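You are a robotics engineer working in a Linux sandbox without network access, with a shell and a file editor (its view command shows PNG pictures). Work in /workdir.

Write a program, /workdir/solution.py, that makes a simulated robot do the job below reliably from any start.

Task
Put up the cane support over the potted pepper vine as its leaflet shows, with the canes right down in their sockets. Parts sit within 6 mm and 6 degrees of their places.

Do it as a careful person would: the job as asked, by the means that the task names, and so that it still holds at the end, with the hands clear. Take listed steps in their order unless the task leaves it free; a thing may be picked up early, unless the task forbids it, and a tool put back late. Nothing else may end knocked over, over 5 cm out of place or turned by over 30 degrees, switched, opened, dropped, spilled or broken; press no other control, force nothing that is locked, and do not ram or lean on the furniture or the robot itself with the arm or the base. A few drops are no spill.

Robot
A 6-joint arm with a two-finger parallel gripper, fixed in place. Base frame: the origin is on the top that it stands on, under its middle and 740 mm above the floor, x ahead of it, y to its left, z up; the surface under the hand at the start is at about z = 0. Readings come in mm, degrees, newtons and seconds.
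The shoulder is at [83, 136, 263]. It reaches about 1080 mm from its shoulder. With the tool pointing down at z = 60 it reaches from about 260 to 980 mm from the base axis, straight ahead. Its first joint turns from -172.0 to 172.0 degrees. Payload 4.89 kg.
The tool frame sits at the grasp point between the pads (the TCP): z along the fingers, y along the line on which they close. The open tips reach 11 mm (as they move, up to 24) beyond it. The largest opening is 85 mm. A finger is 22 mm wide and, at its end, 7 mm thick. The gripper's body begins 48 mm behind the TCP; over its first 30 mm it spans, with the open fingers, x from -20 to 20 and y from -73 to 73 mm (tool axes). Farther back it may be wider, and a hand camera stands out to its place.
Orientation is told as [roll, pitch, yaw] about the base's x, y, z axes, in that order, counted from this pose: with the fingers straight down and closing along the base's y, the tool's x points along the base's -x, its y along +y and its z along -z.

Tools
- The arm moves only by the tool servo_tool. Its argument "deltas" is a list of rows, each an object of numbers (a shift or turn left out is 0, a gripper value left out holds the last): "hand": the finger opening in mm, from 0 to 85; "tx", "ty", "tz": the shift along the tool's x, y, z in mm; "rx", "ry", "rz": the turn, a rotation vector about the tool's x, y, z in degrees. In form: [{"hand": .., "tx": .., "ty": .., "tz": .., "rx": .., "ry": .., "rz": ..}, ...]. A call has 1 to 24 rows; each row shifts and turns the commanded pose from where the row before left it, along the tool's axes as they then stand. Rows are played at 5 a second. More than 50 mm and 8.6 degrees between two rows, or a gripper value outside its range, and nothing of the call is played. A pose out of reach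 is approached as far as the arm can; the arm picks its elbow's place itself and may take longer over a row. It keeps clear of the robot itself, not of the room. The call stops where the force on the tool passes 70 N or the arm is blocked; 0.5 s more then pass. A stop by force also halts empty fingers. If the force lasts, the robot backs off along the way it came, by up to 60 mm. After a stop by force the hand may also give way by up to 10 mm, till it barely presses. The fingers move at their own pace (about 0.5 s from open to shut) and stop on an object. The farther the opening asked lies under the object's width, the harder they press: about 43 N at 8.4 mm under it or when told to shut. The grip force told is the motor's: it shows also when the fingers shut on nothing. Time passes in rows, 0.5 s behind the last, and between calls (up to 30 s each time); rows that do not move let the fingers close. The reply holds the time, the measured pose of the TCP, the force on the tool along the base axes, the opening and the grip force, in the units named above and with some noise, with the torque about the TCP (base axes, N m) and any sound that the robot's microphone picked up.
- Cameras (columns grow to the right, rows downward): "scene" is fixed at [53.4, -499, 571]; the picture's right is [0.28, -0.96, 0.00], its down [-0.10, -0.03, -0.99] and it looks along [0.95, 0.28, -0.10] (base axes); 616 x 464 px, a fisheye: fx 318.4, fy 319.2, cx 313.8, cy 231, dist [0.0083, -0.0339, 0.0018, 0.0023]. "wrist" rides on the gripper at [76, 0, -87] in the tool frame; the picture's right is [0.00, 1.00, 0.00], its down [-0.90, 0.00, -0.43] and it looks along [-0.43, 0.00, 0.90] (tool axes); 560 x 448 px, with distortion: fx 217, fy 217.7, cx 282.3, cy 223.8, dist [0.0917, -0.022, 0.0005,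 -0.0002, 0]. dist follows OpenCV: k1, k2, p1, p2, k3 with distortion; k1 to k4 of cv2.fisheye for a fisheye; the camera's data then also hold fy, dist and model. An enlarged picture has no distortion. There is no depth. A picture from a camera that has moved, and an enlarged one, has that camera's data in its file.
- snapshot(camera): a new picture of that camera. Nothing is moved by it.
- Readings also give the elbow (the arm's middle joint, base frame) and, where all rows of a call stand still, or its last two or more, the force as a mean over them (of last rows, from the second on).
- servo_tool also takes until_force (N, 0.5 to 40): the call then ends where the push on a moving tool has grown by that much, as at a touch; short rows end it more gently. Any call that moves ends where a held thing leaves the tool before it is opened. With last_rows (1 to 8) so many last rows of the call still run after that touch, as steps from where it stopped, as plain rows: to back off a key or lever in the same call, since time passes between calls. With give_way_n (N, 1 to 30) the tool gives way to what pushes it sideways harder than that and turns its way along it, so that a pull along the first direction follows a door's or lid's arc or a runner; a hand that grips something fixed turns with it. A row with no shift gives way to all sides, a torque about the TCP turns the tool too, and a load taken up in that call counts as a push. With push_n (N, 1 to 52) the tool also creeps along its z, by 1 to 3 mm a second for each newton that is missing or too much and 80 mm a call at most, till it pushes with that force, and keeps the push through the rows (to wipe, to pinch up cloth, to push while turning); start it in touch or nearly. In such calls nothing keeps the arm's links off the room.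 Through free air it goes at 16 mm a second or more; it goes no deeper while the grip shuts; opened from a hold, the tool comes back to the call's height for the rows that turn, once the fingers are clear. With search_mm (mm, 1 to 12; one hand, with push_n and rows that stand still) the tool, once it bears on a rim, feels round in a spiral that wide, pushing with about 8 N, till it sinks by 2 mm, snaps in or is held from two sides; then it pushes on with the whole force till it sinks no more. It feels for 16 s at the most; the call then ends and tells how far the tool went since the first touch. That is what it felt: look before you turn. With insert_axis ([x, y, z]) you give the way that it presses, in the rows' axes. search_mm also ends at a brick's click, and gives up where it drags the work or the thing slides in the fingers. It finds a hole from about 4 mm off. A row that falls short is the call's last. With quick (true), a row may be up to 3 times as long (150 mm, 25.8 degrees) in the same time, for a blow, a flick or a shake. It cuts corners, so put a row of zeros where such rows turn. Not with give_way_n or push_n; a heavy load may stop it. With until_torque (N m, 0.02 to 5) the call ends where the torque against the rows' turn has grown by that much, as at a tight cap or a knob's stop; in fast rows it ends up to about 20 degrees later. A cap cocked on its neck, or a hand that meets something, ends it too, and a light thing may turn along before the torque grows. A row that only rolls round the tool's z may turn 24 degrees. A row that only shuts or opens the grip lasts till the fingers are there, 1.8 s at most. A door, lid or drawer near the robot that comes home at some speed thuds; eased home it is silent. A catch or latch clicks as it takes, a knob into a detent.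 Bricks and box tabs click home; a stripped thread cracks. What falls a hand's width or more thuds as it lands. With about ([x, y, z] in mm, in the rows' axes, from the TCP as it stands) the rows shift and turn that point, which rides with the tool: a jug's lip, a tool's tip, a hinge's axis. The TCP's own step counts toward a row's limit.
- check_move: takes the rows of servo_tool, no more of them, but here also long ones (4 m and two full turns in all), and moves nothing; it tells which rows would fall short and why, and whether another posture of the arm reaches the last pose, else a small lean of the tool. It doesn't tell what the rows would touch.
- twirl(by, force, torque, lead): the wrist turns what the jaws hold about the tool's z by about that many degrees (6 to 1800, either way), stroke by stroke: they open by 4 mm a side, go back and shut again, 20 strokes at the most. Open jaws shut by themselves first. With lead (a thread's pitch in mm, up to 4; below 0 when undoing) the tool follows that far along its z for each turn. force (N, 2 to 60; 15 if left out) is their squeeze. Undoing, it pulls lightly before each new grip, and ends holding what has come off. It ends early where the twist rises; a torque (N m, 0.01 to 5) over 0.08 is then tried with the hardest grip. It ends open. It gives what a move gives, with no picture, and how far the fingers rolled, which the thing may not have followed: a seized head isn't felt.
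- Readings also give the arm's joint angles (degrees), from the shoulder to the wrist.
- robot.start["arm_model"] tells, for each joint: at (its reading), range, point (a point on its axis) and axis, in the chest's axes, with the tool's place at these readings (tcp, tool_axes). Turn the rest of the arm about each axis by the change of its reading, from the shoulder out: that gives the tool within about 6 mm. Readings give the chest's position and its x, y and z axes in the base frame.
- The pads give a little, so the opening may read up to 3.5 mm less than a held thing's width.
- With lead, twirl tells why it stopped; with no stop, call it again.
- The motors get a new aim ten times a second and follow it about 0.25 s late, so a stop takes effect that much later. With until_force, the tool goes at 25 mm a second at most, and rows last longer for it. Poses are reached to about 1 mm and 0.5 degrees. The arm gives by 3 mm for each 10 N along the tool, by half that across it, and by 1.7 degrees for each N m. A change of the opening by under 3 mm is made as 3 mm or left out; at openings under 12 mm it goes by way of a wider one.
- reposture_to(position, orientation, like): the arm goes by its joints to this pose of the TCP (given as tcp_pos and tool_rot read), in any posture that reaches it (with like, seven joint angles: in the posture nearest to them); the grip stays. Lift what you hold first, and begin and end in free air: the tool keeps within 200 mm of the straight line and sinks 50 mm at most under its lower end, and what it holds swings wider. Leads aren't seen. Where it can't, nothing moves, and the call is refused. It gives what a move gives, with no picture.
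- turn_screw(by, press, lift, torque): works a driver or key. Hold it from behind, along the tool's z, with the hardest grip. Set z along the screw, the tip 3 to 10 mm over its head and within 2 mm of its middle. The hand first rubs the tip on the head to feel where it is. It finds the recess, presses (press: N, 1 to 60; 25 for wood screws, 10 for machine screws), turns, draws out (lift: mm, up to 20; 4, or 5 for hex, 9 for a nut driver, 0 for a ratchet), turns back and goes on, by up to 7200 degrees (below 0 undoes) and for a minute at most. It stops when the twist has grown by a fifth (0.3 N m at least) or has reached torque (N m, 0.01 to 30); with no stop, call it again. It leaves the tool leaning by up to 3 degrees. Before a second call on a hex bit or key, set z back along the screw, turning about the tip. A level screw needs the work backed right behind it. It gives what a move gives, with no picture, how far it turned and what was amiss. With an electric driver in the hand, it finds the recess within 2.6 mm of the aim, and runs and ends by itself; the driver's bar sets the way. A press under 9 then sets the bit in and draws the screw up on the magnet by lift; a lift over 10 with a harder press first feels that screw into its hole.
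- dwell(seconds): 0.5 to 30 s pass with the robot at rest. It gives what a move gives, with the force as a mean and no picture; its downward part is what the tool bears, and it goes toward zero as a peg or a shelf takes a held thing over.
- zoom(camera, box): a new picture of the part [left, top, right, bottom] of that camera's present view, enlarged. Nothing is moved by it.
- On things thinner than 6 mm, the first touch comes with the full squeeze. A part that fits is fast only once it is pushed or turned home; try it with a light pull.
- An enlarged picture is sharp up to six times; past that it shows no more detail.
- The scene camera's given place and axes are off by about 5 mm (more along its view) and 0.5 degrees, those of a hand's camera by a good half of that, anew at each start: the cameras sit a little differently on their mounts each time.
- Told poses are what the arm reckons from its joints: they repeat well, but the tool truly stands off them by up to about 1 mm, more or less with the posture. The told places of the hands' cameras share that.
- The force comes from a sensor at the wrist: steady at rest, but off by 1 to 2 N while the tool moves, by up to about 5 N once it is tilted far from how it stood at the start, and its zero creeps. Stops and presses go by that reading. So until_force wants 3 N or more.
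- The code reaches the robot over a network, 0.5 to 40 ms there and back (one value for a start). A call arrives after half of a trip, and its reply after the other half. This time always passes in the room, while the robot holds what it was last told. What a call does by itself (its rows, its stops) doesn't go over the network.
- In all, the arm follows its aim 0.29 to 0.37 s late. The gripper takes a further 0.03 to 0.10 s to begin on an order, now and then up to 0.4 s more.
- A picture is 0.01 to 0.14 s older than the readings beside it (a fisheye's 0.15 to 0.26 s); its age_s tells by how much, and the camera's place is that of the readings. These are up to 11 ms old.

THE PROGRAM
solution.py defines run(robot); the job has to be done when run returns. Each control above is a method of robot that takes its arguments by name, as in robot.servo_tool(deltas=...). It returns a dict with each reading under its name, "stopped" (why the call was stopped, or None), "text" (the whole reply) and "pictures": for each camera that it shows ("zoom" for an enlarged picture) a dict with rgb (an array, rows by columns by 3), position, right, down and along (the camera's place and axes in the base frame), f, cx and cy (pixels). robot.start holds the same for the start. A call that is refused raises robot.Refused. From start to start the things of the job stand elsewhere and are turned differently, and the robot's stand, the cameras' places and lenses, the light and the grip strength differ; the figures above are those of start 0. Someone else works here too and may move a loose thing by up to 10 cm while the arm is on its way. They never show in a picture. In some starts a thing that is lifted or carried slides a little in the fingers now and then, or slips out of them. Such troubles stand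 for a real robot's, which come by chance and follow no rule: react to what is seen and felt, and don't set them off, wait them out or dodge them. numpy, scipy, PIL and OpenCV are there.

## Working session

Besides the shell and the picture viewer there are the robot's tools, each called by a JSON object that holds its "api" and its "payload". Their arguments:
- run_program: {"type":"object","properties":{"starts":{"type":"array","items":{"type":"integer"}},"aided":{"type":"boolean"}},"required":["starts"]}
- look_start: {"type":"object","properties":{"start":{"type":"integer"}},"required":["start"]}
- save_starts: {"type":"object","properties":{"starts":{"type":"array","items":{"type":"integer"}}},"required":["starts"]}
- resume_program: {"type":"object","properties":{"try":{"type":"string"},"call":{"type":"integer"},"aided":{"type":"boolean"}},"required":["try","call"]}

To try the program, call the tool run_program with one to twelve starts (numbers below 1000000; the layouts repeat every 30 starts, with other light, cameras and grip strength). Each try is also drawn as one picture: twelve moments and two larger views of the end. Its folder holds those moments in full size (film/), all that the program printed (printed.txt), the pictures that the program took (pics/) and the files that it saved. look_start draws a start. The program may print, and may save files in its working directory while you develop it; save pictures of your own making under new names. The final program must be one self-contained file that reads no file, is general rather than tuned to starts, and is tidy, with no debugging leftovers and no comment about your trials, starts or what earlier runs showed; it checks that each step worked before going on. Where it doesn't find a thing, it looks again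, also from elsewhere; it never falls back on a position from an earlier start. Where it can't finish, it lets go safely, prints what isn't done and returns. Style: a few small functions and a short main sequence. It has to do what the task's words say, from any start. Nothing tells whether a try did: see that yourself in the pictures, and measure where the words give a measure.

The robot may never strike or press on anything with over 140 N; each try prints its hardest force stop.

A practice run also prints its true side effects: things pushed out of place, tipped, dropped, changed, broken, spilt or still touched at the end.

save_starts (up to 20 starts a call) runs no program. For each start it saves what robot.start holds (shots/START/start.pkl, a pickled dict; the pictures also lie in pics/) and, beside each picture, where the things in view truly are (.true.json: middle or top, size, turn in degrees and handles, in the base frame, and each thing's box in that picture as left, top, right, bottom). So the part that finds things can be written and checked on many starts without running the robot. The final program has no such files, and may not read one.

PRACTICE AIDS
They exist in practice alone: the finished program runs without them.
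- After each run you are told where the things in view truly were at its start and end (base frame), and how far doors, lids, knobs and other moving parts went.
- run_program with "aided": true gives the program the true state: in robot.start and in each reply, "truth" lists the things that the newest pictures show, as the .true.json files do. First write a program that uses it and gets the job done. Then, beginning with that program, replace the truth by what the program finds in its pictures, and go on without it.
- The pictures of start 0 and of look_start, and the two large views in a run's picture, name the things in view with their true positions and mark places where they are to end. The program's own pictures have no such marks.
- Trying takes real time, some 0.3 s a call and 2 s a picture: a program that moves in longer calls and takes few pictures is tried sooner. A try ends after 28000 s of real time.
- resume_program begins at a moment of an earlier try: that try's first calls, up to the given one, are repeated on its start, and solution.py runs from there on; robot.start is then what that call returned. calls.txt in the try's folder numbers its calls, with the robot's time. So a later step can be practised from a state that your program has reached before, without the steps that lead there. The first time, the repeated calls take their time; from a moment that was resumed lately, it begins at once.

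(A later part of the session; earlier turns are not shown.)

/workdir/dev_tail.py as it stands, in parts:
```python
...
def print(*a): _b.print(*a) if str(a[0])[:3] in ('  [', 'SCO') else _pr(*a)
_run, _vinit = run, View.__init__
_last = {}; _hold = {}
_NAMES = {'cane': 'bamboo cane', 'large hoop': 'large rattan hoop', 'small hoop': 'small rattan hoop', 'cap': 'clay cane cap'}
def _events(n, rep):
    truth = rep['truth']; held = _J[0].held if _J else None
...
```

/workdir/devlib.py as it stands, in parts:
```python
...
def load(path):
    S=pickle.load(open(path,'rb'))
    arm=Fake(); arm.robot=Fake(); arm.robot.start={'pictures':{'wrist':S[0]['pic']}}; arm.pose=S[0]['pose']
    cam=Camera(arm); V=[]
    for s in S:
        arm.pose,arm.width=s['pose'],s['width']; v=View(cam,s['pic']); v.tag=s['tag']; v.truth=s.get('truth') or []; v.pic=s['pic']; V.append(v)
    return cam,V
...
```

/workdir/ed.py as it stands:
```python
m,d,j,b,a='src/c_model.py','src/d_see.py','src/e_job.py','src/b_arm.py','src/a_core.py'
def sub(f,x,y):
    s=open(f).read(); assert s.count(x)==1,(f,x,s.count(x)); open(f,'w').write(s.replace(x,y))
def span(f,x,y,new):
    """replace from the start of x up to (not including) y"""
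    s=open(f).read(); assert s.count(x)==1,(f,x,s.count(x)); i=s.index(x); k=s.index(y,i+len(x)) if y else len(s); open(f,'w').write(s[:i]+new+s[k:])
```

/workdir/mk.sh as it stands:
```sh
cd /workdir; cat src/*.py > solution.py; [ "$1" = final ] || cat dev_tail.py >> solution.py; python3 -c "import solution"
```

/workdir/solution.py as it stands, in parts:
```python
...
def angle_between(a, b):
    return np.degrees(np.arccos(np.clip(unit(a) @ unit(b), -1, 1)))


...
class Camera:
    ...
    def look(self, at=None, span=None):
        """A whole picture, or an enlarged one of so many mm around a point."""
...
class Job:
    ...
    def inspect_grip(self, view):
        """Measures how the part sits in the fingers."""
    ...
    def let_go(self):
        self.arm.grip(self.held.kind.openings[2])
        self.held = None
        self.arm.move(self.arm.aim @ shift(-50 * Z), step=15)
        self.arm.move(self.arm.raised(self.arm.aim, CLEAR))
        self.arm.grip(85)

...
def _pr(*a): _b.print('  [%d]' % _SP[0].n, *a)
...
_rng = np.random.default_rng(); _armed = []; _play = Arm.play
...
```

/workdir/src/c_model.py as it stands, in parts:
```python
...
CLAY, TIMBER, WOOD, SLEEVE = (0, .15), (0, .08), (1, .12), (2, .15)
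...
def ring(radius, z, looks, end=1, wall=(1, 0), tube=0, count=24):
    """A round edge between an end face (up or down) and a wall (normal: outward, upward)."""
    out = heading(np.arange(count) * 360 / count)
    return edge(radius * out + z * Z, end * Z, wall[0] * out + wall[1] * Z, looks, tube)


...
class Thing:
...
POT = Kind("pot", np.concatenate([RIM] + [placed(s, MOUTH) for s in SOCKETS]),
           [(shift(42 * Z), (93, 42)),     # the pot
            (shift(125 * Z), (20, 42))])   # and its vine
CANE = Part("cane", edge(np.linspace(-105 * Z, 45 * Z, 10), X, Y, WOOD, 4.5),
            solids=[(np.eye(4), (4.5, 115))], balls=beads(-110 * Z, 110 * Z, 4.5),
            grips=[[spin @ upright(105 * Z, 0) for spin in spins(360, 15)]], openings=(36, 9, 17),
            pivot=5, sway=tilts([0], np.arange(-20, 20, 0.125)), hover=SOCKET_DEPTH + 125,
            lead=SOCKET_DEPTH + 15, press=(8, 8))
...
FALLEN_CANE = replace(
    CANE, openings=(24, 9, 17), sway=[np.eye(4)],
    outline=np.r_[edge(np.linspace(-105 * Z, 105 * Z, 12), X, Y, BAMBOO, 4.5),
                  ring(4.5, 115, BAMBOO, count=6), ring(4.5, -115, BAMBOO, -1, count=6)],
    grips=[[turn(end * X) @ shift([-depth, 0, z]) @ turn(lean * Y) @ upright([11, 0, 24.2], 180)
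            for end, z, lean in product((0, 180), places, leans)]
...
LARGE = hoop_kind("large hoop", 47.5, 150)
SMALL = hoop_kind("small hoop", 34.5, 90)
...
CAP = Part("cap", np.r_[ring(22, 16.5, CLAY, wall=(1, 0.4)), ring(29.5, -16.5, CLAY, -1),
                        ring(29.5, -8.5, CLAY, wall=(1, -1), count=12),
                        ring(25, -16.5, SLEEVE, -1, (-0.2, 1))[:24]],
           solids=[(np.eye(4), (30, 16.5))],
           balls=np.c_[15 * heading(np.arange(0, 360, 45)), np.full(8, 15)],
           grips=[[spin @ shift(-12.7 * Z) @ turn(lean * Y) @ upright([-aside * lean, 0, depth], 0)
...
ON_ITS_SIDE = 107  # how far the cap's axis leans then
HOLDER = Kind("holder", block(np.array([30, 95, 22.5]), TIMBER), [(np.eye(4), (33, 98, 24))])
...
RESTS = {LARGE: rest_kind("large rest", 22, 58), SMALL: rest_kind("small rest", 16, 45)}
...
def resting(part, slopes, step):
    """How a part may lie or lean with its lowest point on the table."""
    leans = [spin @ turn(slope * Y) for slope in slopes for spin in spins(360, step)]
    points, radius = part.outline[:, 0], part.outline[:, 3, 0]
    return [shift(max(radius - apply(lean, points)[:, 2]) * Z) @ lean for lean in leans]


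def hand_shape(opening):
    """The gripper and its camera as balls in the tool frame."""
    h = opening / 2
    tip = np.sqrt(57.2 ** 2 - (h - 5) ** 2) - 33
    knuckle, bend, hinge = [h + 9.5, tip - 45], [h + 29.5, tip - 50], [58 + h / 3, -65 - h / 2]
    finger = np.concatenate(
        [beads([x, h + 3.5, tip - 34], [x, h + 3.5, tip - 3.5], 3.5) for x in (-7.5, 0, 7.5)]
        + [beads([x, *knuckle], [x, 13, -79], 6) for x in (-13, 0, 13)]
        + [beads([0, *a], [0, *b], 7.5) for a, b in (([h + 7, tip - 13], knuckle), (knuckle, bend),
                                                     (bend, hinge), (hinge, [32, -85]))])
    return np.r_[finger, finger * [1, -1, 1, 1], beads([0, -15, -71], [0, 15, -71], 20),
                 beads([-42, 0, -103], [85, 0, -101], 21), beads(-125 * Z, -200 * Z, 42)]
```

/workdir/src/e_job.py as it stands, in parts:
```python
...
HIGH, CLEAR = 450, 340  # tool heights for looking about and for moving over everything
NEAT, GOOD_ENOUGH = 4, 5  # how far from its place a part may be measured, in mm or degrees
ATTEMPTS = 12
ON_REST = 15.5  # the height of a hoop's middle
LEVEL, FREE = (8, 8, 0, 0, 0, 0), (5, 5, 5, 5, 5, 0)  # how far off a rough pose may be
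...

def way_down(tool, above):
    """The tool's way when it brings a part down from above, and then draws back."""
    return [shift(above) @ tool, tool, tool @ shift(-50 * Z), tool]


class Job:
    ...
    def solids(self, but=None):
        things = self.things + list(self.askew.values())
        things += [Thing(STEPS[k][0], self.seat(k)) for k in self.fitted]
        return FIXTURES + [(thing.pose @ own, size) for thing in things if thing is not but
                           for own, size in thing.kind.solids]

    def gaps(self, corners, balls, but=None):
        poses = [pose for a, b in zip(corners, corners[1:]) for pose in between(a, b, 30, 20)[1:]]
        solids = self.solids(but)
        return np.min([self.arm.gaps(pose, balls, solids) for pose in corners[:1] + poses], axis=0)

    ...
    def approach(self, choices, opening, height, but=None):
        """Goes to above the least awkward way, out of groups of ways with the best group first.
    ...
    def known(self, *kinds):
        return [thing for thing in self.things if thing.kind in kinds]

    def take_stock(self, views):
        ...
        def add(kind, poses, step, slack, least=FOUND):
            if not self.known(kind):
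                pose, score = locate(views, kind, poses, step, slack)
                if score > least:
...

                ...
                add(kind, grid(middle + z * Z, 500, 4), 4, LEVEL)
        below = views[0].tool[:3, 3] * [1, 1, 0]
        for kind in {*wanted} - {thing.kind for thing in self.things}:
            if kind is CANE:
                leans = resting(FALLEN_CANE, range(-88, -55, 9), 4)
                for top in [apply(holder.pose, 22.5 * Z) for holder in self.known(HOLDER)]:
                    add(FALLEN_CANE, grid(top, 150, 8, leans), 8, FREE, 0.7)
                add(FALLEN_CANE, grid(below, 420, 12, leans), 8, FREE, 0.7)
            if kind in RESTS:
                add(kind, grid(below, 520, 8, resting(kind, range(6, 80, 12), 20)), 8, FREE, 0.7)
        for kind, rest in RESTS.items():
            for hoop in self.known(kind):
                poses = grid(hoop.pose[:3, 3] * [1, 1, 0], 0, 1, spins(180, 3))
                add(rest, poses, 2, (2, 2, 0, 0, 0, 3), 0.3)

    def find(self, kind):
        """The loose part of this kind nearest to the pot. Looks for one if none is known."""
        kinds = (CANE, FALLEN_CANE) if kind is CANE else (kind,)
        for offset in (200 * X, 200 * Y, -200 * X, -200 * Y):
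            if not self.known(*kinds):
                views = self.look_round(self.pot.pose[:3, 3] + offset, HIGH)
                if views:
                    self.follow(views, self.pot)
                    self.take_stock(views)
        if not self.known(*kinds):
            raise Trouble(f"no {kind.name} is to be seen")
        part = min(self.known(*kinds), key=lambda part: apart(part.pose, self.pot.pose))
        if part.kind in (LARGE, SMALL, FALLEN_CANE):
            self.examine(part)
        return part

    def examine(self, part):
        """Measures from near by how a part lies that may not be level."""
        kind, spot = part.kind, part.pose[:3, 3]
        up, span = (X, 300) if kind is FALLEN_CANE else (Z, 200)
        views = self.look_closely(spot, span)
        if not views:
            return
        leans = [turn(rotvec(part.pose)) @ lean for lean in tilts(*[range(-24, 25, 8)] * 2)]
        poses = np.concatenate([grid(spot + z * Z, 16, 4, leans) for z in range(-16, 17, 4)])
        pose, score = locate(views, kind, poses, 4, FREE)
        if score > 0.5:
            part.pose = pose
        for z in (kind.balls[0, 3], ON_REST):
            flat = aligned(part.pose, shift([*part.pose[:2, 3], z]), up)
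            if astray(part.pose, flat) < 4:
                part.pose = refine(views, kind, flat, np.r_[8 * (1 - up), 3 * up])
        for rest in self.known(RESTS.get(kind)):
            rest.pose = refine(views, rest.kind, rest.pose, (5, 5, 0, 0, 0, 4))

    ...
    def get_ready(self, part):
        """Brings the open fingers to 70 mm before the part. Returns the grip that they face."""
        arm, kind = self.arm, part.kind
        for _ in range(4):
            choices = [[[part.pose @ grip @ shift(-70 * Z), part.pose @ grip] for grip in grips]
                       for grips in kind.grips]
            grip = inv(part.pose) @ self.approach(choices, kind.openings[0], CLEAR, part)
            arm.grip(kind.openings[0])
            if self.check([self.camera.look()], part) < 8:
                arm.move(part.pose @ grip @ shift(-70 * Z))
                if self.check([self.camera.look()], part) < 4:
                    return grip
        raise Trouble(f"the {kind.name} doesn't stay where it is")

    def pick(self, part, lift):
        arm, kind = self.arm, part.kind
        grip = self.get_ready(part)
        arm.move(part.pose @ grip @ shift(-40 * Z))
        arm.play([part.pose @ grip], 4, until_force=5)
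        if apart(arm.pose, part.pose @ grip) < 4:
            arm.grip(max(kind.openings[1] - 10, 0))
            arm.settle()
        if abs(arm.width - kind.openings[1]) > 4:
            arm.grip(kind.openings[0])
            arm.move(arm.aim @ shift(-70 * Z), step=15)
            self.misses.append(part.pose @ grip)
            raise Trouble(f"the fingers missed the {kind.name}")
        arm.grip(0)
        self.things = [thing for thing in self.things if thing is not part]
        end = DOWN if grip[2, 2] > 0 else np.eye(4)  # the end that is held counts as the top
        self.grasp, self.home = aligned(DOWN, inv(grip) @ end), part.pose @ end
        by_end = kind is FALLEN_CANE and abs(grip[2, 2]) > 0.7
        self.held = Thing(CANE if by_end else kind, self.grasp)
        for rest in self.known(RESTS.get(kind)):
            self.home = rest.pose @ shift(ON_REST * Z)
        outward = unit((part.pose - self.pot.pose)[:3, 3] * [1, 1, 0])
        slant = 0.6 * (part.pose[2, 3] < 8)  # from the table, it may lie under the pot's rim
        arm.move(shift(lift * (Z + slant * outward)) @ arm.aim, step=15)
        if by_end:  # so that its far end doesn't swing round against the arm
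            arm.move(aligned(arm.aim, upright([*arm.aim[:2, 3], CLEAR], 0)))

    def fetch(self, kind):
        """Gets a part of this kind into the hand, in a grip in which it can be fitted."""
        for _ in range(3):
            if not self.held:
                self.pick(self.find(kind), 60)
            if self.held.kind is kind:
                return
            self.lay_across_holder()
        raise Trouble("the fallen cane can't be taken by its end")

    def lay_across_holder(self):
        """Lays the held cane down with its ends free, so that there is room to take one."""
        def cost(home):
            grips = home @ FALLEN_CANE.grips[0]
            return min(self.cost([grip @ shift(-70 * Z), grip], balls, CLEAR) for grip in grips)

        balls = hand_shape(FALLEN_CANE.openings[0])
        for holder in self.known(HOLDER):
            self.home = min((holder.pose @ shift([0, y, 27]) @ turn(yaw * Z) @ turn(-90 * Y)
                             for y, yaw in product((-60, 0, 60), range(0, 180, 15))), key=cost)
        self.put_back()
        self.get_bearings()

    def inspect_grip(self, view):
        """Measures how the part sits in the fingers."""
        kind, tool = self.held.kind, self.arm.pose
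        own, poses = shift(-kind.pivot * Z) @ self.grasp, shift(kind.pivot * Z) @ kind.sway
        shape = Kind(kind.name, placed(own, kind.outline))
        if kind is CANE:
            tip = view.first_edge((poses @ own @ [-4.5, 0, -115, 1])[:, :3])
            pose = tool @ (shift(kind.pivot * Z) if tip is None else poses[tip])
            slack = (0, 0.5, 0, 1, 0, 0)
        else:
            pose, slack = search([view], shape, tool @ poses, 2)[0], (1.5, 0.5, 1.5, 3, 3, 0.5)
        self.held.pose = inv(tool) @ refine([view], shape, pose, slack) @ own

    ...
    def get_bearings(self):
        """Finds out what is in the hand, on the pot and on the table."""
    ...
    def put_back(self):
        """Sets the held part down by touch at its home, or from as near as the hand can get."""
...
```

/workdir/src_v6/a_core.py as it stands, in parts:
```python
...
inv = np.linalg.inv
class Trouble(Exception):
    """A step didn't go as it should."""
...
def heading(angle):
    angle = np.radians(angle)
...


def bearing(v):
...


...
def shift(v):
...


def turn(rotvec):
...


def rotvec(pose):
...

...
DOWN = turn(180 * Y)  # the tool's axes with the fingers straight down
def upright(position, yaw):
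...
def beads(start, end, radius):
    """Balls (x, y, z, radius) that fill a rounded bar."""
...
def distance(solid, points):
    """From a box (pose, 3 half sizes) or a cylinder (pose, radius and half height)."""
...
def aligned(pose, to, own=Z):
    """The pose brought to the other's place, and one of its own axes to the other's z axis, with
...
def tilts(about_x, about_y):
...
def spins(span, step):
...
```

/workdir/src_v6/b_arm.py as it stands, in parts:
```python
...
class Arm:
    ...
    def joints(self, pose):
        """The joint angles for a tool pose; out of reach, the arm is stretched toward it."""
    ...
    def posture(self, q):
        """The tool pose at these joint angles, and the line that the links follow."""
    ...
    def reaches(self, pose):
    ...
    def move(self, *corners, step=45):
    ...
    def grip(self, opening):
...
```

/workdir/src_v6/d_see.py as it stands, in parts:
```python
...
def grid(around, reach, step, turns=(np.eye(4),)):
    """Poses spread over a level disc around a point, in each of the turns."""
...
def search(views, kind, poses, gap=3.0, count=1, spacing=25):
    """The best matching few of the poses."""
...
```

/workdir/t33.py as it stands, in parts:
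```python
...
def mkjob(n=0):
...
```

View /workdir/pics/m1.png

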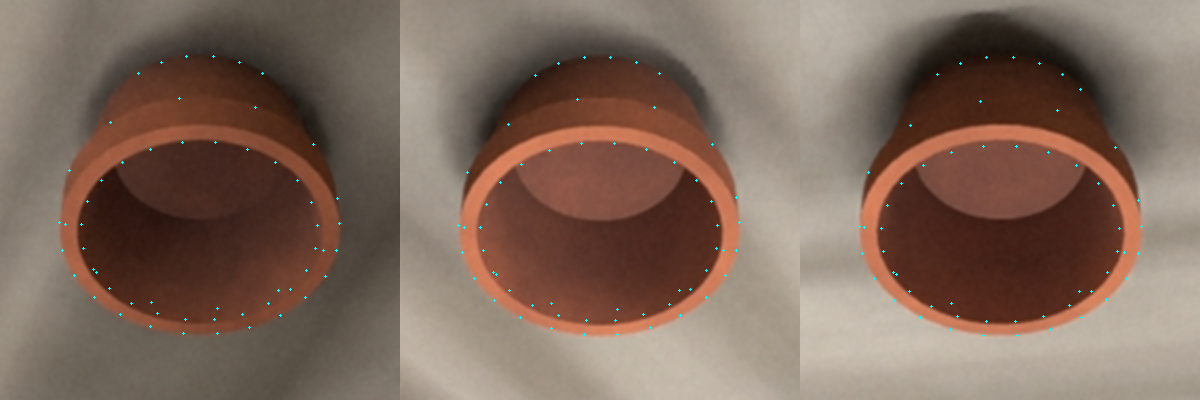

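```bash
cd /workdir && cat > e22.py <<'E'
from ed import *
sub(m,'ring(25, -16.5, SLEEVE','ring(26, -16.5, SLEEVE')
sub(j,'''def way_down(tool, above):''','''def way_in(tool):
    """The tool's way to a part that it is to take."""
    return [tool @ shift(-70 * Z), tool]


def way_down(tool, above):''')
sub(j,'''            choices = [[[part.pose @ grip @ shift(-70 * Z), part.pose @ grip] for grip in grips]
                       for grips in kind.grips]
''','''            choices = [[way_in(part.pose @ grip) for grip in grips] for grips in kind.grips]
''')
sub(j,'''                arm.move(part.pose @ grip @ shift(-70 * Z))
''','''                arm.move(way_in(part.pose @ grip)[0])
''')
sub(j,'''            return min(self.cost([grip @ shift(-70 * Z), grip], balls, CLEAR) for grip in grips)
''','''            return min(self.cost(way_in(grip), balls, CLEAR) for grip in grips)
''')
sub(j,'''            if kind in RESTS:
                add(kind, grid(below, 520, 8, resting(kind, range(6, 80, 12), 20)), 8, FREE, 0.7)
''','''            elif kind is CAP:
                add(CAP, grid(below, 520, 6, CAP_LIES), 6, FREE, 0.5)
            else:
                add(kind, grid(below, 520, 8, resting(kind, range(6, 80, 12), 20)), 8, FREE, 0.7)
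''')
sub(m,'''def hand_shape(''','''CAP_LIES = resting(CAP, [0, 180], 360) + resting(CAP, [ON_ITS_SIDE], 15)


def hand_shape(''')
sub(j,'''        if part.kind in (LARGE, SMALL, FALLEN_CANE):
''','''        if part.kind is not CANE:
''')
sub(j,'''        leans = [turn(rotvec(part.pose)) @ lean for lean in tilts(*[range(-24, 25, 8)] * 2)]
        poses = np.concatenate([grid(spot + z * Z, 16, 4, leans) for z in range(-16, 17, 4)])
''','''        rough = part.pose
        if kind is CAP:  # from afar it doesn't show which way up it is
            rough, = search(views, CAP, grid(spot * [1, 1, 0], 24, 2, CAP_LIES))
        leans = [turn(rotvec(rough)) @ lean for lean in tilts(*[range(-24, 25, 8)] * 2)]
        poses = np.concatenate([grid(rough[:3, 3] + z * Z, 16, 4, leans) for z in range(-16, 17, 4)])
''')
sub(j,'''        for z in (kind.balls[0, 3], ON_REST):
''','''        for z in (ON_REST, min(kind.solids[0][1])):  # on a rest, or flat on the table
''')
span(j,'''        end = DOWN if grip[2, 2] > 0''','''        for rest in self.known(RESTS.get(kind)):
            self.home''','''        by_end = kind is FALLEN_CANE and abs(grip[2, 2]) > 0.7
        end = DOWN if by_end and grip[2, 2] > 0 else np.eye(4)  # the held end counts as the top
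        self.grasp, self.home = aligned(DOWN, inv(grip) @ end), part.pose @ end
        self.held = Thing(CANE if by_end else kind, self.grasp)
''')
span(j,'''    def fetch(self, kind):''','''    def lay_across_holder''','''    def fetch(self, kind):
        """Gets a part of this kind into the hand, held from its top so that it can be fitted."""
        for _ in range(4):
            if not self.held:
                self.pick(self.find(kind), 60)
            if self.grasp[2, 2] < -0.7:
                return
            self.home = self.next_turn() if kind is CAP else self.across_holder()
            self.put_back()
            self.get_bearings()
        raise Trouble(f"the fallen {kind.name} can't be taken from its top")

    def next_turn(self):
        """Where there is room to turn the held cap a stage: from upside down to its side, or from
        its side to the edge of its rim, from where it tips upright."""
        def cost(home):
            ways = way_down(home @ inv(self.grasp), 50 * Z), way_in(home @ CAP.grips[2][0])
            room = min(distance(solid, home[None, :3, 3])[0] for solid in self.solids()[1:])
            return sum(self.cost(way, balls, CLEAR) for way in ways) + np.exp(6 - room / 10)

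        balls, slope = hand_shape(CAP.openings[0]), ON_ITS_SIDE if self.grasp[2, 2] > 0 else 30
        spots = self.pot.pose[:3, 3] + 200 * heading(range(0, 360, 30))
        return min((shift(spot) @ lie for spot in spots for lie in resting(CAP, [slope], 30)), key=cost)

''')
span(j,'''    def lay_across_holder''','''    def inspect_grip''','''    def across_holder(self):
        """Where to lay the held cane with its ends free, so that there is room to take one."""
        def cost(home):
            return min(self.cost(way_in(grip), balls, CLEAR) for grip in home @ FALLEN_CANE.grips[0])

        balls = hand_shape(FALLEN_CANE.openings[0])
        homes = [holder.pose @ shift([0, y, 27]) @ turn(yaw * Z) @ turn(-90 * Y)
                 for holder, y, yaw in product(self.known(HOLDER), (-60, 0, 60), range(0, 180, 15))]
        return min(homes, key=cost, default=self.home)

''')
sub(j,'ATTEMPTS = 12','ATTEMPTS = 20')
E
python3 e22.py; sh mk.sh
cat > t42.py <<'E'
from t33 import *
from multiprocessing import Pool
LAY=pickle.load(open('layouts.pkl','rb'))
def one(n):
    job=mkjob(n); arm=job.arm; job.things=[Thing(KINDS[k],p) for k,p in LAY[n] if k in ('pot','holder','leaflet') or 'rest' in k]; job.pot=job.known(POT)[0]; job.fitted=[0,1,2,3,4]
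    def mvv(*c,**k): arm.aim=arm.pose=c[-1]
    arm.move=mvv; arm.width=85; out=[n]; t0=time.time()
    cap=[p for k,p in LAY[n] if k=='cap'][0]; pose=cap@turn(180*Y)
    try:
        for stage in range(3):
            job.held=None
            tool=job.approach([[way_in(pose@g) for g in G] for G in CAP.grips],85,CLEAR); grip=inv(pose)@tool
            out+=['| phi %.0f lean %.0f gap %.0f'%(np.degrees(np.arccos(-grip[2,2])),np.degrees(np.arccos(-tool[2,2])),job.gaps([tool],hand_shape(85)).min())]
            job.grasp=aligned(DOWN,inv(grip)); job.held=Thing(CAP,job.grasp)
            if job.grasp[2,2]<-.7: break
            home=job.next_turn()
            tool=job.approach([[way_down(home@s@inv(job.grasp),50*Z) for s in spins(360,15)]],79,CLEAR)
            out+=['put',(home-job.pot.pose)[:3,3],'ytilt %.0f'%np.degrees(np.arcsin(tool[2,1]))]
            pose=home if stage==0 else shift([*home[:2,3],16.5])
    except NoRoom: out.append('NOROOM')
    return out+['%.0fs'%(time.time()-t0)]
with Pool(2) as P:
    for o in P.map(one,sorted(LAY)): print(*o)
E
python3 t42.py
```

```text
0 | phi 140 lean 40 gap 11 put [  0. 200.  26.] ytilt 0 | phi 70 lean 37 gap 11 put [100. 173.  29.] ytilt 0 | phi 0 lean 0 gap 11 11s
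1 | phi 140 lean 40 gap 11 put [  0. 200.  26.] ytilt 0 | phi 70 lean 37 gap 11 put [100. 173.  29.] ytilt 0 | phi nan lean nan gap 11 9s
2 | phi 140 lean 40 gap 11 put [-100.  173.   26.] ytilt -0 | phi 70 lean 37 gap 11 put [  0. 200.  29.] ytilt 0 | phi nan lean nan gap 11 10s
3 | phi 140 lean 40 gap 11 put [173. 100.  26.] ytilt 0 | phi 70 lean 37 gap 11 put [100. 173.  29.] ytilt 0 | phi 0 lean 0 gap 11 11s
4 | phi 140 lean 40 gap 11 put [-100.  173.   26.] ytilt 0 | phi 70 lean 37 gap 11 put [100. 173.  29.] ytilt -0 | phi 0 lean 0 gap 11 10s
5 | phi 140 lean 40 gap 11 put [100. 173.  26.] ytilt 0 | phi 70 lean 37 gap 11 put [100. 173.  29.] ytilt 0 | phi 0 lean 0 gap 11 10s
6 | phi 140 lean 40 gap 11 put [-100. -173.   26.] ytilt -0 | phi 70 lean 37 gap 11 put [-100. -173.   29.] ytilt 0 | phi 0 lean 0 gap 11 10s
7 | phi 140 lean 40 gap 11 put [-100. -173.   26.] ytilt 0 | phi 70 lean 37 gap 11 put [-100. -173.   29.] ytilt 0 | phi 0 lean 0 gap 11 9s
8 | phi 140 lean 40 gap 11 put [173. 100.  26.] ytilt 0 | phi 70 lean 37 gap 11 put [100. 173.  29.] ytilt -0 | phi 0 lean 0 gap 11 8s
9 | phi 140 lean 40 gap 11 put [-173. -100.   26.] ytilt 0 | phi 70 lean 38 gap 11 put [-173. -100.   29.] ytilt -0 | phi 0 lean 0 gap 11 9s
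10 | phi 140 lean 40 gap 11 put [100. 173.  26.] ytilt 0 | phi 70 lean 37 gap 11 put [100. 173.  29.] ytilt 0 | phi 0 lean 0 gap 11 9s
11 | phi 140 lean 40 gap 11 put [-200.    0.   26.] ytilt 0 | phi 70 lean 37 gap 11 put [-173. -100.   29.] ytilt 0 | phi 0 lean 0 gap 11 8s
12 | phi 140 lean 40 gap 11 put [  0. 200.  26.] ytilt 0 | phi 70 lean 37 gap 11 put [100. 173.  29.] ytilt 0 | phi 0 lean 0 gap 11 10s
13 | phi 140 lean 40 gap 11 put [173. 100.  26.] ytilt 0 | phi 70 lean 37 gap 11 put [100. 173.  29.] ytilt -0 | phi nan lean nan gap 11 10s
14 | phi 140 lean 40 gap 11 put [100. 173.  26.] ytilt 0 | phi 70 lean 37 gap 11 put [100. 173.  29.] ytilt 0 | phi 0 lean 0 gap 11 7s
15 | phi 140 lean 40 gap 11 put [100. 173.  26.] ytilt 0 | phi 70 lean 37 gap 11 put [100. 173.  29.] ytilt 0 | phi 0 lean 0 gap 11 11s
16 | phi 140 lean 40 gap 11 put [100. 173.  26.] ytilt 0 | phi 70 lean 37 gap 11 put [100. 173.  29.] ytilt 0 | phi 0 lean 0 gap 11 9s
17 | phi 140 lean 40 gap 11 put [-100.  173.   26.] ytilt 0 | phi 70 lean 37 gap 11 put [  0. 200.  29.] ytilt 0 | phi nan lean nan gap 11 9s
18 | phi 140 lean 40 gap 11 put [100. 173.  26.] ytilt 0 | phi 70 lean 37 gap 11 put [100. 173.  29.] ytilt 0 | phi 0 lean 0 gap 11 8s
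19 | phi 140 lean 40 gap 10 put [-173. -100.   26.] ytilt 0 | phi 70 lean 37 gap 11 put [-173. -100.   29.] ytilt 0 | phi 0 lean 0 gap 11 9s
20 | phi 140 lean 40 gap 11 put [100. 173.  26.] ytilt 0 | phi 70 lean 37 gap 11 put [100. 173.  29.] ytilt 0 | phi nan lean nan gap 11 12s
21 | phi 140 lean 40 gap 11 put [100. 173.  26.] ytilt 0 | phi 70 lean 37 gap 11 put [-173. -100.   29.] ytilt 0 | phi 0 lean 0 gap 11 12s
22 | phi 140 lean 40 gap 11 put [-100.  173.   26.] ytilt 0 | phi 70 lean 37 gap 11 put [  0. 200.  29.] ytilt 0 | phi 0 lean 0 gap 11 9s
23 | phi 140 lean 40 gap 11 put [100. 173.  26.] ytilt 0 | phi 70 lean 37 gap 11 put [100. 173.  29.] ytilt 0 | phi nan lean nan gap 11 9s
24 | phi 140 lean 40 gap 11 put [-200.    0.   26.] ytilt 0 | phi 70 lean 37 gap 11 put [173. 100.  29.] ytilt 0 | phi 0 lean 0 gap 11 8s
25 | phi 140 lean 26 gap 11 put [100. 173.  26.] ytilt 0 | phi 70 lean 37 gap 11 put [100. 173.  29.] ytilt 0 | phi 0 lean 0 gap 11 9s
26 | phi 140 lean 40 gap 11 put [100. 173.  26.] ytilt 0 | phi 70 lean 37 gap 11 put [100. 173.  29.] ytilt 0 | phi 0 lean 0 gap 11 9s
27 | phi 140 lean 40 gap 11 put [100. 173.  26.] ytilt 0 | phi 70 lean 37 gap 11 put [100. 173.  29.] ytilt 0 | phi 0 lean 0 gap 11 10s
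28 | phi 140 lean 40 gap 11 put [100. 173.  26.] ytilt -0 | phi 70 lean 37 gap 11 put [100. 173.  29.] ytilt 0 | phi 0 lean 0 gap 11 8s
29 | phi 140 lean 40 gap 11 put [100. 173.  26.] ytilt 0 | phi 70 lean 37 gap 11 put [100. 173.  29.] ytilt 0 | phi 0 lean 0 gap 11 10s/workdir/t42.py:13: RuntimeWarning: invalid value encountered in arccos
  out+=['| phi %.0f lean %.0f gap %.0f'%(np.degrees(np.arccos(-grip[2,2])),np.degrees(np.arccos(-tool[2,2])),job.gaps([tool],hand_shape(85)).min())]
/workdir/t42.py:13: RuntimeWarning: invalid value encountered in arccos
  out+=['| phi %.0f lean %.0f gap %.0f'%(np.degrees(np.arccos(-grip[2,2])),np.degrees(np.arccos(-tool[2,2])),job.gaps([tool],hand_shape(85)).min())]
```

```bash
cd /workdir && cat > exp10.py <<'E'

# tip the cap onto its side (and in every other start on, upside down); then let the program recover it
import time as _time
ATTEMPTS = 6; _rng = np.random.default_rng(); _run0 = _run; _T0 = _time.time()
def _cap(job):
    c = [t for t in _SP[0].truth if 'cap' in t['name']]; return c and (c[0]['centre'], c[0]['tilt'])
def _spoil(job):
    arm = job.arm; job.fetch(CAP); spot = job.home[:3, 3] * [1, 1, 0]
    tools = [shift(spot + 120 * Z) @ s @ turn(_rng.uniform(75, 95) * Y) @ inv(job.held.pose) for s in spins(360, 15)]
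    tool = job.approach([[way_down(t, 50 * Z) for t in tools]], 79, CLEAR); arm.move(tool); job.let_go()
_sv = Job.survey; _done = []
def _fit(self, step):
    if not _done:
        _done.append(1); _spoil(self); raise Trouble('tipped')
    if len(_done) == 1 and FLIP:
        _done.append(1); part = self.find(CAP); _pr('lies', _cap(self))
        if 60 < angle_between(part.pose[:3, 2], Z) < 150:
            g = CAP.grips; CAP.grips = g[3:]
            try: self.pick(part, 60)
            finally: CAP.grips = g
            self.home = shift([*self.home[:2, 3], 16.5]) @ DOWN; self.put_back(); raise Trouble('flipped')
    self.fetch(CAP); self.inspect_grip(self.camera.look()); self.put_back(); self.fitted.append(5)
FLIP = _rng.random() < .6
Job.fit = _fit; Job.review = lambda self: None; Job.to_do = lambda self: [] if 5 in self.fitted else [5]
_ex = Job.examine
def _ex2(self, part):
    old = part.pose; _ex(self, part); c = _cap(self)
    if c: _pr('EXAM true z', c[0][2], 'tilt', c[1], 'rough', (old[:3, 3] - c[0]).round(0), 'err', (part.pose[:3, 3] - c[0]).round(1), 'tilt %.0f' % angle_between(part.pose[:3, 2], Z))
Job.examine = _ex2; _score = lambda t: _pr('END', _cap(None))
_ev = _events
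def _events(n, rep):
    global print
    p, print = print, lambda *a: p(*a) if 'INHAND' in a[0] or 'cap' not in a[1] else None
    _ev(n, rep); print = p
E
sh mk.sh; cat exp10.py >> solution.py; python3 -c "import solution"
```

```text
(no output)
```

{"api": "run_program", "payload": {"starts": [330,331,333,336,339], "aided": true}}

```text
start 330: the program ran to its end; ended at 389 s after 241 calls; force stops 0; side effects: none; picture: runs/067_start330/film.png
truly, at the start (base frame, mm): pepper vine pot middle [468.0, -354.0, 84.0], turned -180.0 degrees; bamboo cane middle [741.0, -224.0, 120.0], turned -171.0 degrees; bamboo cane middle [751.0, -288.0, 120.0], turned -171.0 degrees; bamboo cane middle [762.0, -352.0, 120.0], turned -171.0 degrees; large rattan hoop middle [288.0, -385.0, 16.0], turned -151.0 degrees; small rattan hoop middle [643.0, -416.0, 16.0], turned 174.0 degrees; clay cane cap middle [572.0, -207.0, 17.0], turned -38.0 degrees; large hoop rest middle [288.0, -385.0, 6.0], turned -151.0 degrees; pepper vine support leaflet middle [214.0, -583.0, 133.0], turned 180.0 degrees
truly, at the end (base frame, mm): pepper vine pot middle [468.0, -354.0, 84.0], turned -180.0 degrees; bamboo cane middle [741.0, -224.0, 120.0], turned -171.0 degrees; bamboo cane middle [751.0, -288.0, 120.0], turned -171.0 degrees; bamboo cane middle [762.0, -352.0, 120.0], turned -171.0 degrees; large rattan hoop middle [288.0, -385.0, 16.0], turned -151.0 degrees; small rattan hoop middle [643.0, -416.0, 16.0], turned 174.0 degrees; clay cane cap middle [549.0, -177.0, 17.0], turned -105.0 degrees
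  [41] EXAM true z 17.0 tilt 0 rough [ 1. -0. -0.] err [ 0.1  0.2 -0.5] tilt 0
  [63] Trouble: tipped.
  [91] EXAM true z 17.0 tilt 180 rough [ 5.  2. -0.] err [-0.2  0.1 -0.6] tilt 180
  [91] lies ([592.0, -274.0, 17.0], 180)
  [104] EXAM true z 17.0 tilt 180 rough [-0.  0. -1.] err [-0.4  0.1 -0.7] tilt 180
  [121] CHECK 6 (row 16: the arm would meet the robot's body; short by 8.0 mm and 0.0 degrees; another posture of the arm reaches the last pose)
  [122] CHECK 6 (row 16: the arm would meet the robot's body; short by 8.0 mm and 0.0 degrees; another posture of the arm reaches the last pose)
  [162] EXAM true z 26.0 tilt 106 rough [ -1.   9. -10.] err [-0.5  0.8  0.5] tilt 106
  [214] EXAM true z 17.0 tilt 0 rough [ 2. -1. -0.] err [ 0.3 -0.1 -0.5] tilt 0
  [241] The cane support is up.
  [241] END ([549.0, -177.0, 17.0], 0)

start 331: the program ran to its end; ended at 390 s after 201 calls; force stops 0; side effects: none; picture: runs/067_start331/film.png
truly, at the start (base frame, mm): pepper vine pot middle [329.0, -287.0, 84.0], turned -179.0 degrees; bamboo cane middle [609.0, -123.0, 120.0], turned 178.0 degrees; bamboo cane middle [606.0, -188.0, 120.0], turned 178.0 degrees; bamboo cane middle [604.0, -253.0, 120.0], turned 178.0 degrees; large rattan hoop middle [148.0, -274.0, 16.0], turned -151.0 degrees; small rattan hoop middle [354.0, -478.0, 16.0], turned 151.0 degrees; clay cane cap middle [378.0, -74.0, 17.0], turned -138.0 degrees; cane holder middle [607.0, -188.0, 23.0], turned 178.0 degrees
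truly, at the end (base frame, mm): pepper vine pot middle [382.0, -232.0, 84.0], turned -180.0 degrees; bamboo cane middle [609.0, -123.0, 120.0], turned 178.0 degrees; bamboo cane middle [606.0, -188.0, 120.0], turned 178.0 degrees; bamboo cane middle [604.0, -253.0, 120.0], turned 178.0 degrees; large rattan hoop middle [148.0, -274.0, 16.0], turned -151.0 degrees; small rattan hoop middle [354.0, -478.0, 16.0], turned 151.0 degrees; clay cane cap middle [323.0, -127.0, 17.0], turned 67.0 degrees
  [19] EVENT pepper vine pot [ 329. -287.   84.] -> [ 382. -232.   84.] yaw -179.0 -180.0 tilt 0
  [29] Trouble: the pictures of the pot don't agree.
  [68] EXAM true z 17.0 tilt 0 rough [ 1.  1. -0.] err [-0.8  0.2 -0.5] tilt 0
  [90] Trouble: tipped.
  [115] EXAM true z 17.0 tilt 180 rough [-3.  6. -0.] err [-0.4  0.2 -0.1] tilt 180
  [115] lies ([323.0, -127.0, 17.0], 180)
  [125] EXAM true z 17.0 tilt 180 rough [-0.  0. -0.] err [-0.6 -0.1 -0.1] tilt 180
  [125] Trouble: there is no room for the hand.
  [150] EXAM true z 17.0 tilt 180 rough [-1.  4. -1.] err [-0.4  0.1  0. ] tilt 180
  [150] Trouble: there is no room for the hand.
  [175] EXAM true z 17.0 tilt 180 rough [-3.  7. -0.] err [-0.3 -0.1  0. ] tilt 180
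  [175] Trouble: there is no room for the hand.
  [200] EXAM true z 17.0 tilt 180 rough [-1.  4. -2.] err [-0.4  0.1 -0.1] tilt 180
  [200] Trouble: there is no room for the hand.
  [201] Not in place: cap.
  [201] END ([323.0, -127.0, 17.0], 180)

start 333: the program ran to its end; ended at 193 s after 119 calls; force stops 0; side effects: none; picture: runs/067_start333/film.png
truly, at the start (base frame, mm): pepper vine pot middle [417.0, -353.0, 84.0], turned -178.0 degrees; bamboo cane middle [716.0, -322.0, 120.0], turned -174.0 degrees; bamboo cane middle [723.0, -387.0, 120.0], turned -174.0 degrees; bamboo cane middle [730.0, -452.0, 120.0], turned -174.0 degrees; large rattan hoop middle [220.0, -395.0, 16.0], turned -176.0 degrees; small rattan hoop middle [574.0, -462.0, 16.0], turned 168.0 degrees; clay cane cap middle [611.0, -262.0, 17.0], turned 6.0 degrees; pepper vine support leaflet middle [144.0, -573.0, 133.0], turned 179.0 degrees; large hoop rest middle [220.0, -395.0, 6.0], turned -176.0 degrees
truly, at the end (base frame, mm): pepper vine pot middle [417.0, -353.0, 84.0], turned -178.0 degrees; bamboo cane middle [716.0, -322.0, 120.0], turned -174.0 degrees; bamboo cane middle [723.0, -387.0, 120.0], turned -174.0 degrees; bamboo cane middle [730.0, -452.0, 120.0], turned -174.0 degrees; large rattan hoop middle [220.0, -395.0, 16.0], turned -176.0 degrees; small rattan hoop middle [574.0, -462.0, 16.0], turned 168.0 degrees; clay cane cap middle [611.0, -199.0, 17.0], turned 85.0 degrees
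  [42] EXAM true z 17.0 tilt 0 rough [ 3. -2. -0.] err [ 0.9  0.9 -0.5] tilt 0
  [64] Trouble: tipped.
  [92] EXAM true z 17.0 tilt 0 rough [ 3. -2. -0.] err [ 0.7  1.  -0.5] tilt 0
  [119] The cane support is up.
  [119] END ([611.0, -199.0, 17.0], 0)

start 336: the program ran to its end; ended at 403 s after 239 calls; force stops 0; side effects: none; picture: runs/067_start336/film.png
truly, at the start (base frame, mm): pepper vine pot middle [507.0, -165.0, 84.0], turned -49.0 degrees; bamboo cane middle [246.0, 21.0, 120.0], turned -63.0 degrees; bamboo cane middle [304.0, 50.0, 120.0], turned -63.0 degrees; bamboo cane middle [362.0, 80.0, 120.0], turned -63.0 degrees; large rattan hoop middle [628.0, -357.0, 16.0], turned -77.0 degrees; small rattan hoop middle [598.0, 20.0, 16.0], turned -76.0 degrees; clay cane cap middle [300.0, -241.0, 17.0], turned 162.0 degrees; cane holder middle [304.0, 50.0, 23.0], turned -63.0 degrees; small hoop rest middle [598.0, 20.0, 6.0], turned -76.0 degrees
truly, at the end (base frame, mm): pepper vine pot middle [507.0, -165.0, 84.0], turned -49.0 degrees; bamboo cane middle [272.0, 8.0, 120.0], turned -70.0 degrees; bamboo cane middle [321.0, 44.0, 120.0], turned -57.0 degrees; bamboo cane middle [377.0, 80.0, 120.0], turned -57.0 degrees; large rattan hoop middle [628.0, -357.0, 16.0], turned -77.0 degrees; small rattan hoop middle [598.0, 20.0, 16.0], turned -76.0 degrees; clay cane cap middle [417.0, -338.0, 17.0], turned -56.0 degrees
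  [46] EXAM true z 17.0 tilt 0 rough [-1. -2. -0.] err [-1.  -0.  -0.5] tilt 0
  [64] EVENT cane holder [305.  49.  23.] -> [313.  49.  23.] yaw -63.0 -62.0 tilt 0
  [68] Trouble: tipped.
  [92] EVENT cane holder [315.  49.  23.] -> [319.  42.  23.] yaw -62.0 -57.0 tilt 0
  [94] EXAM true z 17.0 tilt 180 rough [-7. -6. -0.] err [-0.2 -0.5 -0.2] tilt 180
  [94] lies ([312.0, -286.0, 17.0], 180)
  [104] EXAM true z 17.0 tilt 180 rough [-0. -1. -0.] err [-0.2 -0.4 -0.1] tilt 180
  [157] EXAM true z 26.0 tilt 106 rough [ -5.  -6. -10.] err [-0.6  0.1  0.7] tilt 106
  [212] EXAM true z 17.0 tilt 0 rough [ 0. -1. -0.] err [-0.2 -0.5 -0.5] tilt 0
  [239] The cane support is up.
  [239] END ([417.0, -338.0, 17.0], 0)

start 339: the program ran to its end; ended at 372 s after 222 calls; force stops 0; side effects: none; picture: runs/067_start339/film.png
truly, at the start (base frame, mm): pepper vine pot middle [310.0, -483.0, 84.0], turned -100.0 degrees; bamboo cane middle [363.0, -193.0, 120.0], turned -86.0 degrees; bamboo cane middle [427.0, -188.0, 120.0], turned -86.0 degrees; bamboo cane middle [492.0, -184.0, 120.0], turned -86.0 degrees; large rattan hoop middle [340.0, -688.0, 16.0], turned -86.0 degrees; small rattan hoop middle [351.0, -301.0, 16.0], turned -108.0 degrees; clay cane cap middle [561.0, -439.0, 17.0], turned 52.0 degrees; small hoop rest middle [351.0, -301.0, 6.0], turned -108.0 degrees; cane holder middle [427.0, -188.0, 23.0], turned -86.0 degrees; large hoop rest middle [340.0, -688.0, 6.0], turned -86.0 degrees
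truly, at the end (base frame, mm): pepper vine pot middle [310.0, -483.0, 84.0], turned -100.0 degrees; bamboo cane middle [363.0, -193.0, 120.0], turned -86.0 degrees; bamboo cane middle [427.0, -188.0, 120.0], turned -86.0 degrees; bamboo cane middle [492.0, -184.0, 120.0], turned -86.0 degrees; large rattan hoop middle [340.0, -688.0, 16.0], turned -86.0 degrees; small rattan hoop middle [351.0, -301.0, 16.0], turned -108.0 degrees; clay cane cap middle [122.0, -593.0, 17.0], turned -170.0 degrees
  [42] EXAM true z 17.0 tilt 0 rough [ 1.  1. -0.] err [-1.3  1.6  1.5] tilt 4
  [64] Trouble: tipped.
  [88] EXAM true z 17.0 tilt 180 rough [ 8.  2. -0.] err [-0.7  0.9 -0.5] tilt 179
  [88] lies ([530.0, -422.0, 17.0], 180)
  [98] EXAM true z 17.0 tilt 180 rough [-1.  1. -0.] err [-0.7  1.  -0.3] tilt 179
  [115] GRIPFIT cap err [ 2. -0. -4.] tilt err -2
  [147] EXAM true z 26.0 tilt 106 rough [ -8.   0. -10.] err [-0.1  0.7  0.6] tilt 106
  [195] EXAM true z 17.0 tilt 0 rough [-1.  2. -0.] err [-0.4  1.1 -0.5] tilt 0
  [222] The cane support is up.
  [222] END ([122.0, -593.0, 17.0], 0)
```

```bash
cd /workdir && cat > t43.py <<'E'
from t33 import *
def job_at(run,call,lay):
    S=pickle.load(open(f'runs/{run}/shots.pkl','rb')); s=[s for s in S if s['call']<=call][-1]
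    job=mkjob(lay); job.things=[Thing(KINDS[k],p) for k,p in s['things'] if k in KINDS]; job.pot=job.known(POT)[0]
    job.names=['table','plinth','mast']+[t.kind.name for t in job.things for _ in t.kind.solids]+['self']
    return job
if __name__=='__main__':
    job=job_at('067_start336',91,6); L=pickle.load(open('runs/067_start336/log.pkl','rb'))
    print(job.names)
    for n,t,p,r,w,f,tr,h in L:
        if 58<=n<=66 or 84<=n<=94:
            tool=shift(p)@turn(Rotation.from_euler('xyz',r,degrees=True).as_rotvec(degrees=True))@DOWN
            g=job.gaps([tool],hand_shape(w)); print(n,np.round(p),np.round(job.arm.joints(tool)),[(job.names[k],round(g[k])) for k in np.flatnonzero(g<40)],[x['centre'] for x in tr if 'holder' in x['name']])
    job=job_at('067_start331',130,1); part=job.known(CAP)[0]; job.things.remove(part); job.names.remove('cap'); arm=job.arm
    for g in CAP.grips[3][::3]:
        P=part.pose@g; gp=job.gaps([P],hand_shape(85))
        print('  ',round(bearing(-P[:3,2])),arm.reaches(P),arm.reaches(way_in(P)[0]),arm.joints(P),[(job.names[k],round(gp[k],1)) for k in np.flatnonzero(gp<3)])
E
python3 t43.py
```

```text
['table', 'plinth', 'mast', 'pot', 'pot', 'leaflet', 'leaflet', 'large rest', 'large rest', 'small rest', 'small rest', 'holder', 'cane', 'cane', 'cane', 'large hoop', 'small hoop', 'cap', 'self']
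58 [ 300. -240.   23.] [ -55.   31.  152.  191.  108. -116.] [('table', 3), ('plinth', 11), ('cap', -4)] [[304.0, 50.0, 23.0]]
59 [ 300. -240.   23.] [ -55.   31.  152.  191.  108. -116.] [('table', 3), ('plinth', 11), ('cap', -4)] [[304.0, 50.0, 23.0]]
60 [ 300. -240.   83.] [ -55.   14.  152.  174.  108. -116.] [('plinth', 11), ('cap', 32)] [[304.0, 50.0, 23.0]]
62 [ 284. -211.  288.] [-63.   7. 108.  66.  97. -56.] [('plinth', 11), ('cane', 26)] [[304.0, 50.0, 23.0]]
63 [ 302. -248.  340.] [-71.  35.  89.  23.  86.  -1.] [('plinth', 11), ('cane', 13)] [[305.0, 49.0, 23.0]]
64 [ 302. -247.  119.] [-71.  56.  90.  45.  86.  -1.] [('table', 11), ('plinth', 11), ('cane', 13), ('cap', 11)] [[313.0, 49.0, 23.0]]
65 [ 302. -247.  119.] [-71.  56.  90.  46.  86.  -1.] [('table', 12), ('plinth', 11), ('cane', 13), ('cap', 11)] [[313.0, 49.0, 23.0]]
66 [ 315. -295.  110.] [-71.  61.  80.  40.  87.  -1.] [('table', 2), ('plinth', 11), ('cane', 12)] [[315.0, 49.0, 23.0]]
86 [ 388. -308.  198.] [-52.  14. 111. 106. 106. 142.] [('plinth', 11)] [[315.0, 49.0, 23.0]]
87 [ 388. -307.  198.] [-52.  14. 111. 106. 106. 142.] [('plinth', 11)] [[315.0, 49.0, 23.0]]
90 [ 322. -329.  334.] [-68.   1. 103.  84.  93.  21.] [('plinth', 11), ('cane', 17)] []
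91 [ 258. -353.  338.] [ -89.   -5.  109.   84.   76. -125.] [('plinth', 11), ('cane', 3)] []
92 [ 250. -356.  198.] [ -91.    3.  124.  107.   75. -144.] [('plinth', 11), ('cane', 4)] [[319.0, 42.0, 23.0]]
93 [ 250. -355.  198.] [ -91.    3.  124.  107.   75. -144.] [('plinth', 11), ('cane', 4)] [[319.0, 42.0, 23.0]]
   0 True True [-34.  27. 131. 124. 111. -28.] [('pot', np.float64(-35.6))]
   -22 True True [-42.  27. 129. 118. 102. -15.] [('pot', np.float64(-35.7))]
   -45 True True [-50.  26. 130. 116.  93.  -4.] [('pot', np.float64(-25.6)), ('pot', np.float64(-28.8))]
   -68 True True [-59.  25. 133. 119.  84.   7.] [('pot', np.float64(-22.1)), ('pot', np.float64(-44.1))]
   -90 True True [-68.  23. 139. 124.  76.  17.] [('pot', np.float64(-32.3)), ('pot', np.float64(-2.4))]
   -113 True True [-77.  20. 148. 134.  68.  28.] [('pot', np.float64(-35.6)), ('pot', np.float64(-0.9))]
   -135 True True [-87.  20. 158. 149.  61.  41.] [('pot', np.float64(-34.9))]
   -158 False False [-97.  32. 170. 180.  56.  54.] [('pot', np.float64(-27.4))]
   180 False False [-107. -160.  180.    6.   52.   68.] [('table', np.float64(-197.6)), ('plinth', np.float64(-88.4)), ('pot', np.float64(-16.6))]
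   157 False False [-120. -173.  166.  -13.   50.   81.] [('table', np.float64(-218.7)), ('plinth', np.float64(-98.2)), ('pot', np.float64(-2.5)), ('self', np.float64(-72.4))]
   135 False False [ -69. -237.  166.  -33.   75.  161.] [('table', np.float64(-29.1)), ('plinth', np.float64(-76.2)), ('pot', np.float64(-71.0)), ('large rest', np.float64(-20.7)), ('large rest', np.float64(-36.2)), ('large hoop', np.float64(-33.8)), ('self', np.float64(-83.8))]
   113 False False [ -35.   79.  163.  278.  110. -154.] [('plinth', np.float64(-0.0))]
   90 True False [ -23.   52.  159.  229.  126. -119.] []
   68 True True [-20.  35. 152. 185. 130. -87.] [('pot', np.float64(-11.8))]
   45 True True [-23.  28. 144. 154. 127. -62.] [('pot', np.float64(-23.6))]
   23 True True [-28.  27. 136. 135. 120. -43.] [('pot', np.float64(-31.9))]
```

```bash
cd /workdir && cat > t44.py <<'E'
from t43 import *
job=job_at('067_start336',91,6); arm=job.arm; L=pickle.load(open('runs/067_start336/log.pkl','rb'))
print(arm.hub,arm.sideways,[t.pose[:3,3] for t in job.known(CANE)])
for n,t,p,r,w,f,tr,h in L:
    if n in (62,63,64,66,90,91,92):
        tool=shift(p)@turn(Rotation.from_euler('xyz',r,degrees=True).as_rotvec(degrees=True))@DOWN
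        line=arm.posture(arm.joints(tool))[1]
        print(n,arm.joints(tool)[:2],line[2],[round(min((distance((c.pose,(4.5,115)),beads(a,b,60)[:,:3])-60).min() for c in job.known(CANE))) for a,b in zip(line,line[1:])],[(x['centre'],x['tilt']) for x in tr if 'bamboo' in x['name']][:1])
E
python3 t44.py; ls runs/067_start336/film
```

```text
[ 60.   0. 263.] [  0. 138. 138.   7.   7. 134. 134.] [array([371.,  79., 120.]), array([314.,  48., 120.]), array([257.,  18., 120.])]
62 [-63.   7.] [183.  62. 263.] [133, 26, 26, 393, 374, 379, 379] [([251.0, 19.0, 120.0], 3)]
63 [-71.  35.] [191.  44. 263.] [133, 13, 13, 366, 398, 484, 445] [([253.0, 16.0, 121.0], 4)]
64 [-71.  56.] [191.  45. 263.] [133, 13, 13, 345, 378, 461, 441] [([261.0, 17.0, 120.0], 3)]
66 [-71.  61.] [191.  44. 263.] [133, 12, 12, 341, 378, 510, 490] [([263.0, 17.0, 120.0], 3)]
90 [-68.   1.] [188.  51. 263.] [133, 17, 17, 398, 404, 430, 430] [([263.0, 17.0, 120.0], 3)]
91 [-89.  -5.] [198.   3. 263.] [133, 3, 3, 395, 411, 447, 447] [([267.0, 9.0, 122.0], 7)]
92 [-91.   3.] [198.  -3. 263.] [133, 4, 4, 398, 370, 360, 360] [([269.0, 7.0, 120.0], 3)]
00_0s.png
01_23s.png
02_61s.png
03_78s.png
04_99s.png
05_119s.png
06_164s.png
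07_195s.png
08_232s.png
09_273s.png
10_348s.png
11_403s.png
```

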